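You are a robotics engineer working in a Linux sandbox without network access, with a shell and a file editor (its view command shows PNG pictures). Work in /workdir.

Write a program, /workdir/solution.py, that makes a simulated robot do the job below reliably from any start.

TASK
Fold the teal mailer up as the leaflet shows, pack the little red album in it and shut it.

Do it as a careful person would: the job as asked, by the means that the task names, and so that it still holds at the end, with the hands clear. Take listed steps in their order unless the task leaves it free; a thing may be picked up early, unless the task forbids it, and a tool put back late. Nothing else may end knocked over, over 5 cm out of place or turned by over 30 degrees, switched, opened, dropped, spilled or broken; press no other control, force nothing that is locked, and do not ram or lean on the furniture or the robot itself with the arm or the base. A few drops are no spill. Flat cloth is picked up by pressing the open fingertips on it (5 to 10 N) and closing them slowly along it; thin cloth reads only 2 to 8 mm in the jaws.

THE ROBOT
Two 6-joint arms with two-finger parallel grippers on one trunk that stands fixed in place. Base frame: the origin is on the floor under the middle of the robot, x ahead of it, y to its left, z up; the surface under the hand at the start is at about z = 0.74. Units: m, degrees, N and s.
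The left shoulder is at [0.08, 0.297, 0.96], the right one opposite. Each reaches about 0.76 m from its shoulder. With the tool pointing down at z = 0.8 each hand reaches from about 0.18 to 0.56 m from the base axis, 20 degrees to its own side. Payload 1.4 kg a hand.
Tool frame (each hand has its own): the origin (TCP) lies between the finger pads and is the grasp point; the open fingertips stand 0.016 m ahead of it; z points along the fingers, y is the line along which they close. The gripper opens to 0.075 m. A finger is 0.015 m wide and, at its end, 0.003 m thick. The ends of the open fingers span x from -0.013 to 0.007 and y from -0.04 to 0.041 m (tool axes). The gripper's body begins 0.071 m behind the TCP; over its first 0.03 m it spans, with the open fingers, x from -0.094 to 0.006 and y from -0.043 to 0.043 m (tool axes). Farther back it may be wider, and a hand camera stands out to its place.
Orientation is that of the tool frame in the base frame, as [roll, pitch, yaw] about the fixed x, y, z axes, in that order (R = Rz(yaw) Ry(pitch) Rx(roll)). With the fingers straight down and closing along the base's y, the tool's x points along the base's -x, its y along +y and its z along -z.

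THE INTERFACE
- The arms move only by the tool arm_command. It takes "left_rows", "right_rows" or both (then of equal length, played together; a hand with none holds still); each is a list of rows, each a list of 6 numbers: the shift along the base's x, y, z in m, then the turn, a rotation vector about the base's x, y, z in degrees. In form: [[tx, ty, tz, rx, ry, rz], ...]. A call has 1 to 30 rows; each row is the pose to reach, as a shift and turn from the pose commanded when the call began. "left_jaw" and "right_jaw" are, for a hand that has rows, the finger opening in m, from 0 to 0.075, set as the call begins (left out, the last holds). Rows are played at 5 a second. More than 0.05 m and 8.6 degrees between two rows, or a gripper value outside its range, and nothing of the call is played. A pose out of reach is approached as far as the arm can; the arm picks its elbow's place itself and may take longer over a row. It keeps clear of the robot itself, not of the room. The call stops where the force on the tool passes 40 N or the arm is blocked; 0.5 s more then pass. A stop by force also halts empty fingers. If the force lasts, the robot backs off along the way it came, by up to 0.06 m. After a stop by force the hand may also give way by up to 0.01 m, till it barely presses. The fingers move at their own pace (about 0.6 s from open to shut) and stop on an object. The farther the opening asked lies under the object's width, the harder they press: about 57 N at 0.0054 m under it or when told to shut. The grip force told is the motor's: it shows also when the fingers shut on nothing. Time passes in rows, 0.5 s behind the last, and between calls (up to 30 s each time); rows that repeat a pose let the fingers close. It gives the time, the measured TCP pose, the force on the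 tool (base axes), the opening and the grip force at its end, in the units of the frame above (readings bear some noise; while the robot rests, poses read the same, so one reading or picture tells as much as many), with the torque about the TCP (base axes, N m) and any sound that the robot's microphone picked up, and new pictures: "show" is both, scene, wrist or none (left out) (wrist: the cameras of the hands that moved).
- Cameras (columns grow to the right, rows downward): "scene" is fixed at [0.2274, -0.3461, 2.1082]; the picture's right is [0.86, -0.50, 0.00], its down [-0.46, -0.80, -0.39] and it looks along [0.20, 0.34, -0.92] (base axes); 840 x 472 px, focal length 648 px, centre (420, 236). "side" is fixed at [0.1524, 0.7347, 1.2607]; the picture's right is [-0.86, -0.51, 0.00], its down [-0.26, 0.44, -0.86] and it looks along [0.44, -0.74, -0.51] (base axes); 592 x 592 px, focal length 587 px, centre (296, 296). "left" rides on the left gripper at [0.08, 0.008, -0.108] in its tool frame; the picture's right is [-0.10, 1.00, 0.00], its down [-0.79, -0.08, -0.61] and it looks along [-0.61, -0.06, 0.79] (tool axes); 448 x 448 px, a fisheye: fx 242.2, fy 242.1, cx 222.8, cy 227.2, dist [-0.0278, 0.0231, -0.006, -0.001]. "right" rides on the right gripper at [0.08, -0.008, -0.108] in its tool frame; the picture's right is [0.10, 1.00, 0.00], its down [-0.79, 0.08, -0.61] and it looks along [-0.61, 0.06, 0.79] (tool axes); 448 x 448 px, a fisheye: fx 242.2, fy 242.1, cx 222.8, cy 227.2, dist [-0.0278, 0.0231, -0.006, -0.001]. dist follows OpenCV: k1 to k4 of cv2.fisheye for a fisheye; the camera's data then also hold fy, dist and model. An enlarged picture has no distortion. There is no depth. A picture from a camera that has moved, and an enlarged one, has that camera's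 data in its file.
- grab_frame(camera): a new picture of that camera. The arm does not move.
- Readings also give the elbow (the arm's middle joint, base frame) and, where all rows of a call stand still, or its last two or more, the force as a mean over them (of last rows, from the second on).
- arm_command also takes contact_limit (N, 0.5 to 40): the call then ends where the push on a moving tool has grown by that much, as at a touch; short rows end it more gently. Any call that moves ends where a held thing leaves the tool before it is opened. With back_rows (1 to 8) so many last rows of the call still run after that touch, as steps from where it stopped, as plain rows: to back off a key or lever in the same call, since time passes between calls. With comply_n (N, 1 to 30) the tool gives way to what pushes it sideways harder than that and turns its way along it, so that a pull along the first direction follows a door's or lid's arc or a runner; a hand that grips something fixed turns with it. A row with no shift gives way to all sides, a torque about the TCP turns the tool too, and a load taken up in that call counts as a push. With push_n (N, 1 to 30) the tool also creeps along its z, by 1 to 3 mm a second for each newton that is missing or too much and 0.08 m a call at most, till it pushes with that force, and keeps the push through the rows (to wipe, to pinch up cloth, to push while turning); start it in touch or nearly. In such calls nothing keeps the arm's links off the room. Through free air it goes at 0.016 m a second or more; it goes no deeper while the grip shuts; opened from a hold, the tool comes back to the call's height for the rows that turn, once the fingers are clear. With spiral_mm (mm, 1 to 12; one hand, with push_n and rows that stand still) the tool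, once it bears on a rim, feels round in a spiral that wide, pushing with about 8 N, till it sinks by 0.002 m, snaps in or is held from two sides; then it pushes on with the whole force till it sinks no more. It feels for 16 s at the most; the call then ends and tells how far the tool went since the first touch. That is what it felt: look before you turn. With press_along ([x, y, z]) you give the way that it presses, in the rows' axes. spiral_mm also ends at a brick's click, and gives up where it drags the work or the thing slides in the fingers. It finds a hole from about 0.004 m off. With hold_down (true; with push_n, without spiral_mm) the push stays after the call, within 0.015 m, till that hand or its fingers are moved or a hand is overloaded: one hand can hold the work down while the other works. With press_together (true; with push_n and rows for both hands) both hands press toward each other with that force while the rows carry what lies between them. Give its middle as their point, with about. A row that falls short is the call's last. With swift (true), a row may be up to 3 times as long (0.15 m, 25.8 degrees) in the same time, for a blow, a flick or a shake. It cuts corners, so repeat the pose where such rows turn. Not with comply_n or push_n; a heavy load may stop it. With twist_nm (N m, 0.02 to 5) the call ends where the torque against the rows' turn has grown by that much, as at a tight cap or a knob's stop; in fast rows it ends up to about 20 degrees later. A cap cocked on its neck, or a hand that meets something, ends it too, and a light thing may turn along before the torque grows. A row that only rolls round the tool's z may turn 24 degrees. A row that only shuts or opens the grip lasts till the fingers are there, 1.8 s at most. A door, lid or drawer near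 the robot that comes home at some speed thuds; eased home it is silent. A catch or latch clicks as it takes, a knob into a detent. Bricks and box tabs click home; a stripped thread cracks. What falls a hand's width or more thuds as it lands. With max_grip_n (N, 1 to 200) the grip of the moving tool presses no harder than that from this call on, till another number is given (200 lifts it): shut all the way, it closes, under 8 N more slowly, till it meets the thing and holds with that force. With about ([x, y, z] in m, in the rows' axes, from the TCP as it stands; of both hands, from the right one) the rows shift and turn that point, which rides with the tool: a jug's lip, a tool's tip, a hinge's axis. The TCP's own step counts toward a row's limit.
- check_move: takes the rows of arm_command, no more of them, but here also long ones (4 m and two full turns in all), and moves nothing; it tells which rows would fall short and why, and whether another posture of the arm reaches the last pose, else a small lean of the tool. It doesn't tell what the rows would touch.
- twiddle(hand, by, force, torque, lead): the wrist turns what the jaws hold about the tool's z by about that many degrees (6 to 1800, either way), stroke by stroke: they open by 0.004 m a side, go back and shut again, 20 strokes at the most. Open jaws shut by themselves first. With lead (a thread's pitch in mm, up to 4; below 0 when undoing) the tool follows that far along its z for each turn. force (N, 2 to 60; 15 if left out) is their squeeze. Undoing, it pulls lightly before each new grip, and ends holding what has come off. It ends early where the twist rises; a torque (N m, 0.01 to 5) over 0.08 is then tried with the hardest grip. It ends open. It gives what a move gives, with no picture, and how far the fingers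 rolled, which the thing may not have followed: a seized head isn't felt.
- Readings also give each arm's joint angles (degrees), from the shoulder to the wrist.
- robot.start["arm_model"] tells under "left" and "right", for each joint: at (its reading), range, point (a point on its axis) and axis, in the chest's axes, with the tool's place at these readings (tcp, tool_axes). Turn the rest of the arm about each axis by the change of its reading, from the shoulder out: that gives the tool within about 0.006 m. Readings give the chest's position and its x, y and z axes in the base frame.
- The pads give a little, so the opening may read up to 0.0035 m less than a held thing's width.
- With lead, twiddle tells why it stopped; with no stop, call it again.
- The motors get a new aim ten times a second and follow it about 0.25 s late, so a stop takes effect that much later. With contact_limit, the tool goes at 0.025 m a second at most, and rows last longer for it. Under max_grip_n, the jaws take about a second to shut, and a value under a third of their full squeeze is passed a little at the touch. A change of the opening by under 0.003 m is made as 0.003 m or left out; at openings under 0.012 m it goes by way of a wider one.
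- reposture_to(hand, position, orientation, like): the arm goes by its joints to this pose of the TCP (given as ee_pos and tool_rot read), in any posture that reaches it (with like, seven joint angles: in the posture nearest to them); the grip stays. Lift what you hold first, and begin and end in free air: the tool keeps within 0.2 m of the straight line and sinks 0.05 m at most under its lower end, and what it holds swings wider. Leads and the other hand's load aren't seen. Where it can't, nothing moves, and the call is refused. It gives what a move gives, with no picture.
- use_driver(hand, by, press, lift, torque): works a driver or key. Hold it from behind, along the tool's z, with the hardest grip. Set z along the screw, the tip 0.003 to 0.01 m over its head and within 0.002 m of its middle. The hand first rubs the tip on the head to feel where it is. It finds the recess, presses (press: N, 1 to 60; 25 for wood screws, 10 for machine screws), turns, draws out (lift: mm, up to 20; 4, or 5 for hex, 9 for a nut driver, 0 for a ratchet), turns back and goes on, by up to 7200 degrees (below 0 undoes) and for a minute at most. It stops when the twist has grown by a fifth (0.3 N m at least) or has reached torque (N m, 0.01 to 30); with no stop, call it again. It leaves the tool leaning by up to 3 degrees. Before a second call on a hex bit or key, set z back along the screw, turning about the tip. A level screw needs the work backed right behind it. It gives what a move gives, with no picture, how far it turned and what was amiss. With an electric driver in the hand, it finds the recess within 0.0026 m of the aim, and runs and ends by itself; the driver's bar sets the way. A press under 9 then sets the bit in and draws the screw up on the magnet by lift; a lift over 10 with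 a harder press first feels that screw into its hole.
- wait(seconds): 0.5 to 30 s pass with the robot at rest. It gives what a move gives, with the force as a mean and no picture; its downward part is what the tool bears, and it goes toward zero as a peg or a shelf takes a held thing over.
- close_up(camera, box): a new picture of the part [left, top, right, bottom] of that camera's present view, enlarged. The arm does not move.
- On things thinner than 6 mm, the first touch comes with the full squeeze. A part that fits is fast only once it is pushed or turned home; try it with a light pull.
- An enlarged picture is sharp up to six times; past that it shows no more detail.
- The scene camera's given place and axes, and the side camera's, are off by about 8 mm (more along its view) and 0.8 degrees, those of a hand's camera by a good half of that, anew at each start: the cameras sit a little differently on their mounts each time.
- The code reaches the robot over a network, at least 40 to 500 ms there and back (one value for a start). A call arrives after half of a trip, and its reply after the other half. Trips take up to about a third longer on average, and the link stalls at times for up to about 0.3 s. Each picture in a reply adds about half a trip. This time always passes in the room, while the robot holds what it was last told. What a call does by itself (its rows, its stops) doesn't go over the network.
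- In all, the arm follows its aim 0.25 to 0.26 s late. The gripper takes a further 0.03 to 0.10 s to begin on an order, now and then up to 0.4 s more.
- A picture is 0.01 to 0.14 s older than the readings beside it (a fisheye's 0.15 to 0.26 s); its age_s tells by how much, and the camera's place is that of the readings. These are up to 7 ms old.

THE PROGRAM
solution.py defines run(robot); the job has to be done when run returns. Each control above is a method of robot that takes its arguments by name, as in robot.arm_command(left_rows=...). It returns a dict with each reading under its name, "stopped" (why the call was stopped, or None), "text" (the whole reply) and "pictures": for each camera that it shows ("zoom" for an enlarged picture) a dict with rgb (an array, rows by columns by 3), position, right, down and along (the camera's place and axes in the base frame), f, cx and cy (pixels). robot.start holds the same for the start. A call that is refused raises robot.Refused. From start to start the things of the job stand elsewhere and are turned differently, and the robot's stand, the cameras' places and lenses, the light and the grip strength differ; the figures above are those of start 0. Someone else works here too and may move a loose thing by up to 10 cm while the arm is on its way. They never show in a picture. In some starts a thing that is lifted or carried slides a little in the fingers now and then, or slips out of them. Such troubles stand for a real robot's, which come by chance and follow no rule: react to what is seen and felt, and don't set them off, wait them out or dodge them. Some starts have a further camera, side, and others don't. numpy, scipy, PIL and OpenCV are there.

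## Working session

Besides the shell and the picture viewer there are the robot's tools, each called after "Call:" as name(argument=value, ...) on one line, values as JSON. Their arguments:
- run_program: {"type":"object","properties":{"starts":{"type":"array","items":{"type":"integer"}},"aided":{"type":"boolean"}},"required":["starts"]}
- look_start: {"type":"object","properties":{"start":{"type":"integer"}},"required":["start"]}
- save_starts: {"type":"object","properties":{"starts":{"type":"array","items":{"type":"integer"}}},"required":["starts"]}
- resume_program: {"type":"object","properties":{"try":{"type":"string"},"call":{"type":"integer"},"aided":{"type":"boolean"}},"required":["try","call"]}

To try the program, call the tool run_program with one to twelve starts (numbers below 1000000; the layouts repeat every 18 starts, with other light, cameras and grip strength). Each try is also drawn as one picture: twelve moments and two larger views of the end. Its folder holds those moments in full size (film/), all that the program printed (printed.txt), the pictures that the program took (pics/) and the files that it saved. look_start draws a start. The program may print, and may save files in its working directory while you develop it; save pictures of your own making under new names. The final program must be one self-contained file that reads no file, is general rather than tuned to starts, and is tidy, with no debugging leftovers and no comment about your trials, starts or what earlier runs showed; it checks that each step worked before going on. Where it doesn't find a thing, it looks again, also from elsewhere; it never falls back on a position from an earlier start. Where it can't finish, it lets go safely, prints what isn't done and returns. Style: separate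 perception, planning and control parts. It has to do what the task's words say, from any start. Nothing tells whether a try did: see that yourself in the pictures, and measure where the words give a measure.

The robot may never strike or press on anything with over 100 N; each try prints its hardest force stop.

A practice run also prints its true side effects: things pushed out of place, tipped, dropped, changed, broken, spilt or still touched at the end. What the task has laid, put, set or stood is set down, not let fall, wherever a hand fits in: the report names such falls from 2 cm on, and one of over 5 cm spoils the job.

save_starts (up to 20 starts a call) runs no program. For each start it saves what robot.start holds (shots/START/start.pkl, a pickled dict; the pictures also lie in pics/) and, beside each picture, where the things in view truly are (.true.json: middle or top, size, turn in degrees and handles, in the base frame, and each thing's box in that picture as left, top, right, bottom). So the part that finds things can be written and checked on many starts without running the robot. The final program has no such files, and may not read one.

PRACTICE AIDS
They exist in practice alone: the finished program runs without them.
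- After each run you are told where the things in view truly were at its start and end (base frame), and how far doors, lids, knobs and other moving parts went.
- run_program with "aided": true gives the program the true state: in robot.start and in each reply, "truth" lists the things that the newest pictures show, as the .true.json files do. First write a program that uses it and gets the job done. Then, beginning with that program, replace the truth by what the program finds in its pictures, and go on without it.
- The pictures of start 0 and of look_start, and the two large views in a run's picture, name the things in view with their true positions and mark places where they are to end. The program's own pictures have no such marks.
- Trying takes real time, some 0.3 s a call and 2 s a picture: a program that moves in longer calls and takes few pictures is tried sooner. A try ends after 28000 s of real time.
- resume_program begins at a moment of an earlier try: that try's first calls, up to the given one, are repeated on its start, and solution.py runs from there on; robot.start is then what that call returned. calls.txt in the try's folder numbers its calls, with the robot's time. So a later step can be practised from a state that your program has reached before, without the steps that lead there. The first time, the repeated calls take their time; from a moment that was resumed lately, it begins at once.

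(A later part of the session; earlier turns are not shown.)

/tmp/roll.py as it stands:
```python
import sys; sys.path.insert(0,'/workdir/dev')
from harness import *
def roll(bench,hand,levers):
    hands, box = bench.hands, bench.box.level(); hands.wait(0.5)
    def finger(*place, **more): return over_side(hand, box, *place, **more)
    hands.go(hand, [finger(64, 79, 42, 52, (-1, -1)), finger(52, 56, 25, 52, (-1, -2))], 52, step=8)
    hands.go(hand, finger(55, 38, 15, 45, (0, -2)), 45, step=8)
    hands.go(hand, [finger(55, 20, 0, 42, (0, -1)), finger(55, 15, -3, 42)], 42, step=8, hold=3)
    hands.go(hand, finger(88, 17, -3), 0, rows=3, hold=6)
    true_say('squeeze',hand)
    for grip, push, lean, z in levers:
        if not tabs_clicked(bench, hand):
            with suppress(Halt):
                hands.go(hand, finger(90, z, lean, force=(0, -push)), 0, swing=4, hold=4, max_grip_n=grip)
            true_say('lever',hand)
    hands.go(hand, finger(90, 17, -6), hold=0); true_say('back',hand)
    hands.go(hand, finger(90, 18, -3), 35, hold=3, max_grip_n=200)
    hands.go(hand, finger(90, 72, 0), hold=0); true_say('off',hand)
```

```bash
cd /workdir; ls; ls dev src; diff -r src /tmp/src_149; wc -l /tmp/solution_149.py; cat solution.py | head -30
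```

```text
dev
pics
runs
shots
solution.py
src
start0
dev:
__pycache__
build.py
depth.py
dry.py
ed.py
f.py
harness.py
lev.py
mont.py
n.py
n.sh
o.sh
old
points.txt
probe2.py
probe_fit.py
pts.sh
res.sh
resume.txt
show.sh
t.sh
t1.py
t10.py
t11.py
t12.py
t13.py
t14.py
t2.py
t3.py
t4.py
t5.py
t6.py
t7.py
t8.py
t9.py
u.sh

src:
__pycache__
a_math.py
b_mailer.py
c_arm.py
d_see.py
e_plan.py
f_control.py
g_job.py
h_fold.py
i_shut.py
j_run.py
Binary files src/__pycache__/h_fold.cpython-313.pyc and /tmp/src_149/__pycache__/h_fold.cpython-313.pyc differ
Binary files src/__pycache__/i_shut.cpython-313.pyc and /tmp/src_149/__pycache__/i_shut.cpython-313.pyc differ
Binary files src/__pycache__/j_run.cpython-313.pyc and /tmp/src_149/__pycache__/j_run.cpython-313.pyc differ
diff -r src/h_fold.py /tmp/src_149/h_fold.py
284c284
<     for grip, push, lean in ((15, 14, -14), (22, 20, -20), (30, 22, -26), (6, 0, -3), (22, 20, -22)):
---
>     for grip, push in ((15, 14), (22, 20)):
287c287
<                 hands.go(hand, finger(90, 18 + lean / 5, lean, force=(0, -push)), 0, swing=4, hold=4, max_grip_n=grip)
---
>                 hands.go(hand, finger(90, 16, -13, force=(0, -push)), 0, swing=4, hold=4, max_grip_n=grip)
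2089 /tmp/solution_149.py
exec(open('/tmp/roll.py').read())
def run(robot): steps(robot,[lambda b: roll(b,'left',[(15,14,-14,16),(15,20,-14,15),(15,26,-14,14),(20,28,-16,12)])],resume=('154_start404',273))
```

```bash
cd /workdir; cat src/h_fold.py
```

```text
from g_job import *

FRONT_GRIP = Pinch("front", 46, -88, 123, -1)
WALL_GRIP = Pinch("left outer", -135, -8, 45, -1, 4.85)
BACK_CREASE = vec(0, 59, CARD / 2)


def pressing(newtons):
    return lambda hand, state: -newtons * EZ


def placed(box, x, y, yaw, **angles):
    return box.level().but(x=x, y=y, yaw=yaw, **angles)


def raised(box, angle, **angles):
    """The base raised about its back crease."""
    return box.tipped(BACK_CREASE, pitch=-angle).but(**angles)


def flap_height(box):
    return box.spot("left inner", -204.5, 0)[2]


def pry_up_flap(bench, push):
    """Lift the end of the left flap by the friction of a finger pad, while the other hand holds the base down."""
    hands, opening = bench.hands, 40
    bench.travel("left", at(bench.box, (-216, 0, 30), tool(12, 0, -90), pad(opening)), jaw=opening, settle=True)
    bench.confirm()
    bench.hold_down("right", vec(-30, 0, CARD), tool(40, 190, 280), 13)
    box = bench.look().level()

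    def finger(x, z, inward=0, down=0):
        return at(box, (x, 0, z), tool(12, 0, -90), pad(opening), (inward, 0, -down))

    hands["left"].contact = pad(opening)
    hands.go("left", finger(-216, 15))
    hands.settle("left")
    hands.go("left", [finger(-214, 0), finger(-214, 0, 0, 9)], step=10)
    z = bench.fingertip("left", pad(opening))[2]
    hands.go("left", finger(-204, z, push, 9), step=4)
    hands.go("left", [finger(-204, z, push, 1), finger(-204, z + 4, push)], rows=11)
    x = bench.fingertip("left", pad(opening))[0]
    hands.go("left", [finger(x + 58 * (1 - cos(a)), z + 60 * sin(a), push * cos(a), push * sin(a)) for a in (15, 30, 45, 55, 65)],
             step=4, hold=6)
    hands.go("left", [finger(x + 33, z + 58), finger(x + 20, z + 66), finger(-235, 60)], step=10)
    hands["left"].contact = TIP
    bench.box = box.but({"left top": 15})


def pinch_flap(bench):
    """Get a finger under the left flap and take it by its faces."""
    hands = bench.hands
    for push in (6, 6, 7, 7, 8, 8):
        if flap_height(bench.box) < 14:
            pry_up_flap(bench, push)
            hands.go("left", at(bench.box, (-230, 0, 40), tool(52, 0, -90), pad(40)), swing=8)
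            bench.look(left_top=12)
            note('   flap', flap_height(bench.box))
    require(flap_height(bench.box) >= 14, "the side flap did not come up")
    box, R = bench.box.level(), tool(52, 0, -90)
    hands.go("left", [at(box, (x, 0, z), R, pad(40)) for x, z in ((-222, 25), (-214, 5), (-200, 5), (-178, 6))], step=10)
    hands.go("left", at(box, (-173, 0, 18), R, pad(3)), 0, rows=3, hold=4)
    require(hands["left"].opening > 1.2, "the side flap was missed")


def take_front_wall(bench):
    """Lift the blank by its left flap, so that the right hand can take the front wall in the air."""
    hands = bench.hands
    pinch_flap(bench)
    box = bench.box.level()
    bench.lift_off("right", 30)
    R = turn(40 * EX) @ tool(35, 180, 0)
    grasp = drawn_back(at(box, (35, -78, 72), R), 7)
    hands.go("right", [at(box, (120, -60, 110), tool(40, 150, 0)), drawn_back(grasp, 50)], 70)
    hands.go("left", at(box, (-172, 0, 96), turn(-20 * EX) @ tool(55, 0, -90)), step=12)
    bench.box = box.but(z=TABLE + 45, pitch=-12, roll=8, lid=3, back=5)
    bench.look(x=10, y=10, z=15, yaw=5, pitch=8, roll=8, left_top=10, left_outer=10, back=8, lid=8, right_outer=8)
    hands.go("right", grasp, step=12)
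    bench.close_on({"right": FRONT_GRIP})
    bench.release("left", 40)
    bench.box = box.but(front=55)
    bench.carry([bench.box], pressing(2))
    bench.look(x=12, y=12, yaw=6, left_top=8, front=6)
    grips()


def hold_front_wall(bench):
    """Take the front wall again if the right hand has lost it."""
    if "right" in bench.grips:
        return

    def grasp(back):
        box = bench.box.level()
        steep = FRONT_GRIP.pose(box.but(front=max(70, box["front"])))
        return above_table(drawn_back(FRONT_GRIP.pose(box), back)._replace(R=steep.R), 50)

    bench.travel("right", grasp(55), jaw=50, settle=True)
    bench.confirm()
    bench.hands.go("right", grasp(0), step=10)
    bench.close_on({"right": FRONT_GRIP})
    bench.carry([bench.box.level().but(front=max(60, bench.box["front"]))], pressing(2))
    bench.look(x=10, y=10, yaw=6, front=6)


def crease_back_wall(bench):
    """Raise the base against the back wall that is held down, so that the lid stands off the table afterwards."""
    box = placed(bench.box, 372, 40, -85)
    bench.carry([box, raised(box, 25, front=28, back=25)])
    bench.look(x=8, y=8, z=5, yaw=4, pitch=6, back=6)
    flat = bench.box.tipped(BACK_CREASE, pitch=0, roll=0).level().but(back=0)
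    R = flat.axes @ tool(30, -35, 175)
    bench.hold_down("left", bench.box.own(flat.origin + flat.axes @ vec(-75, 88, CARD)), bench.box.axes.T @ R, 13)
    bench.carry([raised(flat, angle, front=front, back=angle) for angle, front in ((50, 28), (70, 25), (78, 22))], hold=20)
    bench.carry([raised(flat, angle, front=front, back=angle) for angle, front in ((60, 25), (42, 28))], hold=0)
    bench.lift_off("left", 80)
    bench.carry([raised(flat, angle, front=front, back=35) for angle, front in ((20, 35), (0, 50))])
    bench.rest("left")
    bench.look(x=8, y=8, yaw=4, back=12, lid=4)
    require(bench.box["back"] > 20, "the back wall's crease did not give")


def fold_front_wall(bench):
    bench.carry([bench.box.level().but(front=75), placed(bench.box, 360, 50, -100, front=90)], pressing(2))
    box = bench.look(x=8, y=8, yaw=4, front=5).level()
    bench.hold_down("left", vec(-65, 10, CARD), tool(35, 0, -90), 12)
    bench.carry([box.but(front=angle) for angle in (110, 128, 142)], pressing(2))
    bench.hands.wait(15)
    bench.carry([box.but(front=angle) for angle in (130, 105, 78)], hold=0)
    bench.lift_off("left", 80)
    bench.carry(bench.toward(placed(bench.box, 350, 30, -55, front=76)))
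    bench.look(x=10, y=10, yaw=5, pitch=3, back=8, front=5)
    grips()


def fold_back_wall(bench):
    """Take the lid by its left wing and bend the back wall far over, raising the base to meet it."""
    hands, grip = bench.hands, Pinch("left wing", -103, 181, -35, -1)
    bench.travel("left", drawn_back(grip.pose(bench.box), 60), jaw=70)
    bench.look(back=4, lid=4)
    hands.go("left", grip.pose(bench.box), step=12)
    hands.settle("left")
    bench.close_on({"left": grip})
    bench.look(back=4, lid=4)
    grips()
    box = placed(bench.box, 350, 30, -80, front=76, back=90, lid=0).but({"left wing": 0})

    def forces(hand, state):
        share = state["pitch"] / -43
        if hand == "right":
            return share * vec(0, 3.5, 3.3)
        return turn(state["back"] * EX) @ vec(0, -3, np.interp(state["back"], (40, 90, 158), (0, 1.2, 5.5)))

    over = [raised(box, 43 * t, front=76 - 38 * t, back=90 + 68 * t, lid=-4 * t) for t in (0.25, 0.5, 0.75, 1)]
    bench.carry(bench.toward(box) + over, forces)
    say('over','left'); say('over','right'); peek('back over')
    hands.wait(20)
    bench.carry([raised(box, 43 * t, front=80 - 42 * t, back=94 + 62 * t) for t in (0.75, 0.5, 0.25, 0)])
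    bench.release("left", 70)
    bench.box = bench.box.but(back=85)
    bench.carry([placed(bench.box, 370, 30, -92, front=82)], pressing(5))
    bench.look(x=8, y=8, yaw=4, back=10, lid=6, front=5)
    require(bench.box["back"] > 65, "the back wall did not stay up")


def fold_ear(bench, hand, wall, end):
    """Push an ear round, well past square, with the closed fingertips."""
    hands, ear, k, s = bench.hands, f"{hand} {wall} ear", SIDE[hand], 1 if wall == "back" else -1
    box = bench.box
    if box[ear] > 65:
        return

    def finger(angle, radius=38, up=0, push=0):
        round_by = 0.3 * np.clip(angle, 0, 140)
        R = hand_tool(hand, 50, 180 - round_by, 270 - round_by) if wall == "back" else hand_tool(hand, 50, 180, 0)
        point = box.but({ear: angle}).spot(ear, k * (90 + radius), s * 84)
        return at(box, point + up * EZ, R, force=push * vec(-k * sin(angle), -s * cos(angle), 0))

    bench.travel(hand, finger(-25, 80, 30), jaw=0, settle=True)
    box = bench.look()
    hands.go(hand, [finger(-25, 72, 5), finger(-30, 47)], hold=0)
    hands.go(hand, [finger(angle, push=1.5 * angle / end) for angle in np.linspace(0, end, 8)], step=12)
    hands.wait(10)
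    hands.go(hand, [finger(100), finger(65), finger(50, 60, 10), finger(40, 90, 40)], step=15)
    bench.box = box.but({ear: 75})
    bench.look(**{ear: 20, "back": 10})
    require(bench.box[ear] > 55, f"the {ear} did not stay in")


def fold_left_ears(bench):
    fold_ear(bench, "left", "front", 128)
    fold_ear(bench, "left", "back", 148)


def right_back_wall(bench, hand):
    """Push the sagging lid upright from behind its wing."""
    for attempt in range(3):
        if bench.box["back"] > 78:
            return
        box, k, R = bench.box, SIDE[hand], hand_tool(hand, 55, 180, 270)
        _, y, z = box.spot(f"{hand} wing", k * 108, 170)
        bench.travel(hand, at(box, (k * 165, y + 30, z - 10), R), jaw=0)
        bench.hands.go(hand, at(box, (k * 106, y + 30, z - 10), R), hold=0)
        bench.hands.go(hand, at(box, (k * 106, 54 - 6 * attempt, 108), R, force=-EY), step=10, hold=10)
        peek('nudged')
        bench.hands.go(hand, [at(box, (k * x, 110, 105), R) for x in (106, 170)], step=12)
        bench.box = box.but(back=78)
        bench.look(back=12)


def over_side(hand, box, out, z, lean, opening=0, force=(0, 0), y=-12):
    """Jaws across a side wall; out and z place the end of the inner finger."""
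    k, R = SIDE[hand], turn(20 * EX) @ hand_tool(hand, lean, 180, -90)
    return at(box, (k * out, y, z), R, pad(-np.sign(k * R[0, 1]) * opening), (k * force[0], 0, force[1]))


def side_creases(hand):
    return [f"{hand} {name}" for name in ("outer", "top", "inner", "front ear", "back ear")]


def raise_side_wall(bench, hand):
    """Tip the mailer so that the side flap leaves the table, get the fingers under it, and stand it up."""
    hands, k = bench.hands, SIDE[hand]
    outer, top, inner, *ears = side_creases(hand)
    box = bench.box.level()

    def raising(*angles):
        return [over_side(hand, box, 93 + 85 * cos(a), 1.5 + 85 * sin(a), 50) for a in angles]

    bench.travel(hand, over_side(hand, box, 232, 45, 50), jaw=0)
    bench.carry([box.tipped(vec(-k * 93, 0, 0), roll=-k * 9)])
    hands.go(hand, [over_side(hand, box, 230, 10, 50), over_side(hand, box, 172, 14, 50)] + raising(20), step=12, hold=0)
    bench.carry([box.but(front=90)], pressing(4), hold=0)
    hands.go(hand, raising(35), step=12)
    bench.box = bench.box.but({outer: 23, top: box[top] + 12, inner: 6})
    box = bench.look(**{outer: 10, top: 10}).level()
    require(box[outer] > 12, "the finger did not get under the side flap")
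    hands.go(hand, raising(55, 75, 88), step=12)
    bench.box = box.but({outer: 76, **dict.fromkeys(ears, 88)})
    box = bench.look(**{outer: 8, top: 8}).level()
    for out, z, opening in ((92, 82, 30), (90, 84, 52)):
        hands.go(hand, over_side(hand, box, out, z, 45, opening), opening, rows=2)


def raise_creased_wall(bench, hand):
    """Stand up a wall that was rolled before and has sprung open."""
    bench.travel(hand, over_side(hand, bench.box.level(), 112, 112, 55, 70), jaw=70, settle=True)
    box = bench.confirm().level()
    bench.carry([box.but(front=90)], pressing(4))
    bench.hands.go(hand, over_side(hand, box, 85, 95, 55, 70), step=8)


def wall_is_rolled(box, hand):
    return box[f"{hand} outer"] > 78 and box[f"{hand} top"] + box[f"{hand} inner"] > 150


def count_as_locked(bench, hand):
    """From now on the creases of that side are taken to be square."""
    bench.box = bench.box.but(dict.fromkeys(side_creases(hand), 90))
    bench.locked.update(side_creases(hand))


def tabs_clicked(bench, hand):
    if "click" in bench.hands.heard:
        count_as_locked(bench, hand)
    return f"{hand} outer" in bench.locked


def roll_inner_wall(bench, hand):
    """Roll the inner wall down over the ears, squeeze it against them and draw its tabs down into their slots."""
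    hands, box = bench.hands, bench.box.level()

    def finger(*place, **more):
        return over_side(hand, box, *place, **more)

    hands.go(hand, [finger(64, 79, 42, 52, (-1, -1)), finger(52, 56, 25, 52, (-1, -2))], 52, step=8)
    peek('over')
    hands.go(hand, finger(55, 38, 15, 45, (0, -2)), 45, step=8)
    peek('mid')
    hands.go(hand, [finger(55, 20, 0, 42, (0, -1)), finger(55, 15, -3, 42)], 42, step=8, hold=3)
    say('down', hand); peek('down')
    hands.go(hand, finger(88, 17, -3), 0, rows=3, hold=6)
    say('squeeze', hand); peek('squeeze')
    for grip, push, lean in ((15, 14, -14), (22, 20, -20), (30, 22, -26), (6, 0, -3), (22, 20, -22)):
        if not tabs_clicked(bench, hand):
            with suppress(Halt):
                hands.go(hand, finger(90, 18 + lean / 5, lean, force=(0, -push)), 0, swing=4, hold=4, max_grip_n=grip)
            say('lever', hand); peek('lever')
    bench.box = box.but(dict.fromkeys(side_creases(hand), 90), front=87, back=86)
    hands.go(hand, finger(90, 17, -6), hold=0)
    hands.go(hand, finger(90, 18, -3), 35, hold=3, max_grip_n=200)
    hands.go(hand, finger(90, 72, 0), hold=0)
    hands.grip({hand: 0})
    bench.look(unless=[] if tabs_clicked(bench, hand) else [dict(zip(side_creases(hand), (52, 37, 65)))])
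    require(wall_is_rolled(bench.box, hand), f"the {hand} wall sprang open")


def seat_side_wall(bench, hand):
    """Press the inner edge of the wall's top down with the fingertips, with the front wall and its ears square."""
    hands = bench.hands
    bench.carry([bench.box.level().but(front=93)], pressing(4))
    box = bench.look(x=8, y=8).level()
    for out in (87, 85, 89):
        hands.go(hand, over_side(hand, box, out, 65, 0), hold=1)
        hands.settle(hand)
        hands.go(hand, [over_side(hand, box, out, 57, 0, force=(0, -push)) for push in (0, 10)], step=8)
        say('seat', hand); peek('seat')
        if bench.fingertip(hand)[2] > 48:
            hands.go(hand, over_side(hand, box, out, 57, 0, force=(0, -18)))
            say('seat', hand); peek('seat')
        hands.go(hand, over_side(hand, box, out, 57, 0), hold=0)
    bench.lift_off(hand, 20)
    require(tabs_clicked(bench, hand) or bench.attempt > 1, f"the {hand} wall's tabs did not click home")
    require(wall_is_rolled(bench.look(), hand), f"the {hand} wall sprang open")
    count_as_locked(bench, hand)


def fold_side_wall(bench, hand):
    if wall_is_rolled(bench.box, hand):
        bench.travel(hand, over_side(hand, bench.box.level(), 90, 80, 0), jaw=0)
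        bench.confirm()
    else:
        bench.hands.heard = ""
        right_back_wall(bench, hand)
        (raise_side_wall if bench.box[f"{hand} inner"] < 35 else raise_creased_wall)(bench, hand)
        mark('raise')
        roll_inner_wall(bench, hand)
    seat_side_wall(bench, hand)


def fold_left_wall(bench):
    fold_side_wall(bench, "left")


def hold_left_wall(bench):
    """Hand the mailer over to the left hand, unless that holds it already."""
    if "left" in bench.grips:
        return
    if "right" in bench.grips:
        bench.carry([placed(bench.box, 390, 30, -85)], pressing(2))
    bench.travel("left", shifted(WALL_GRIP.pose(bench.box), 50 * EZ), jaw=40, settle=True)
    bench.hands.go("left", WALL_GRIP.pose(bench.confirm()), step=12)
    bench.close_on({"left": WALL_GRIP}, (6, 12))
    if "right" in bench.grips:
        bench.release("right", 30, 65)
    bench.carry(bench.toward(placed(bench.box, 390, 30, -85)), pressing(2))
    bench.carry([bench.box], pressing(8))
    bench.look(x=8, y=8, yaw=4)


def fold_right_ears(bench):
    fold_ear(bench, "right", "front", 122)
    fold_ear(bench, "right", "back", 135)


def fold_right_wall(bench):
    fold_side_wall(bench, "right")
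```

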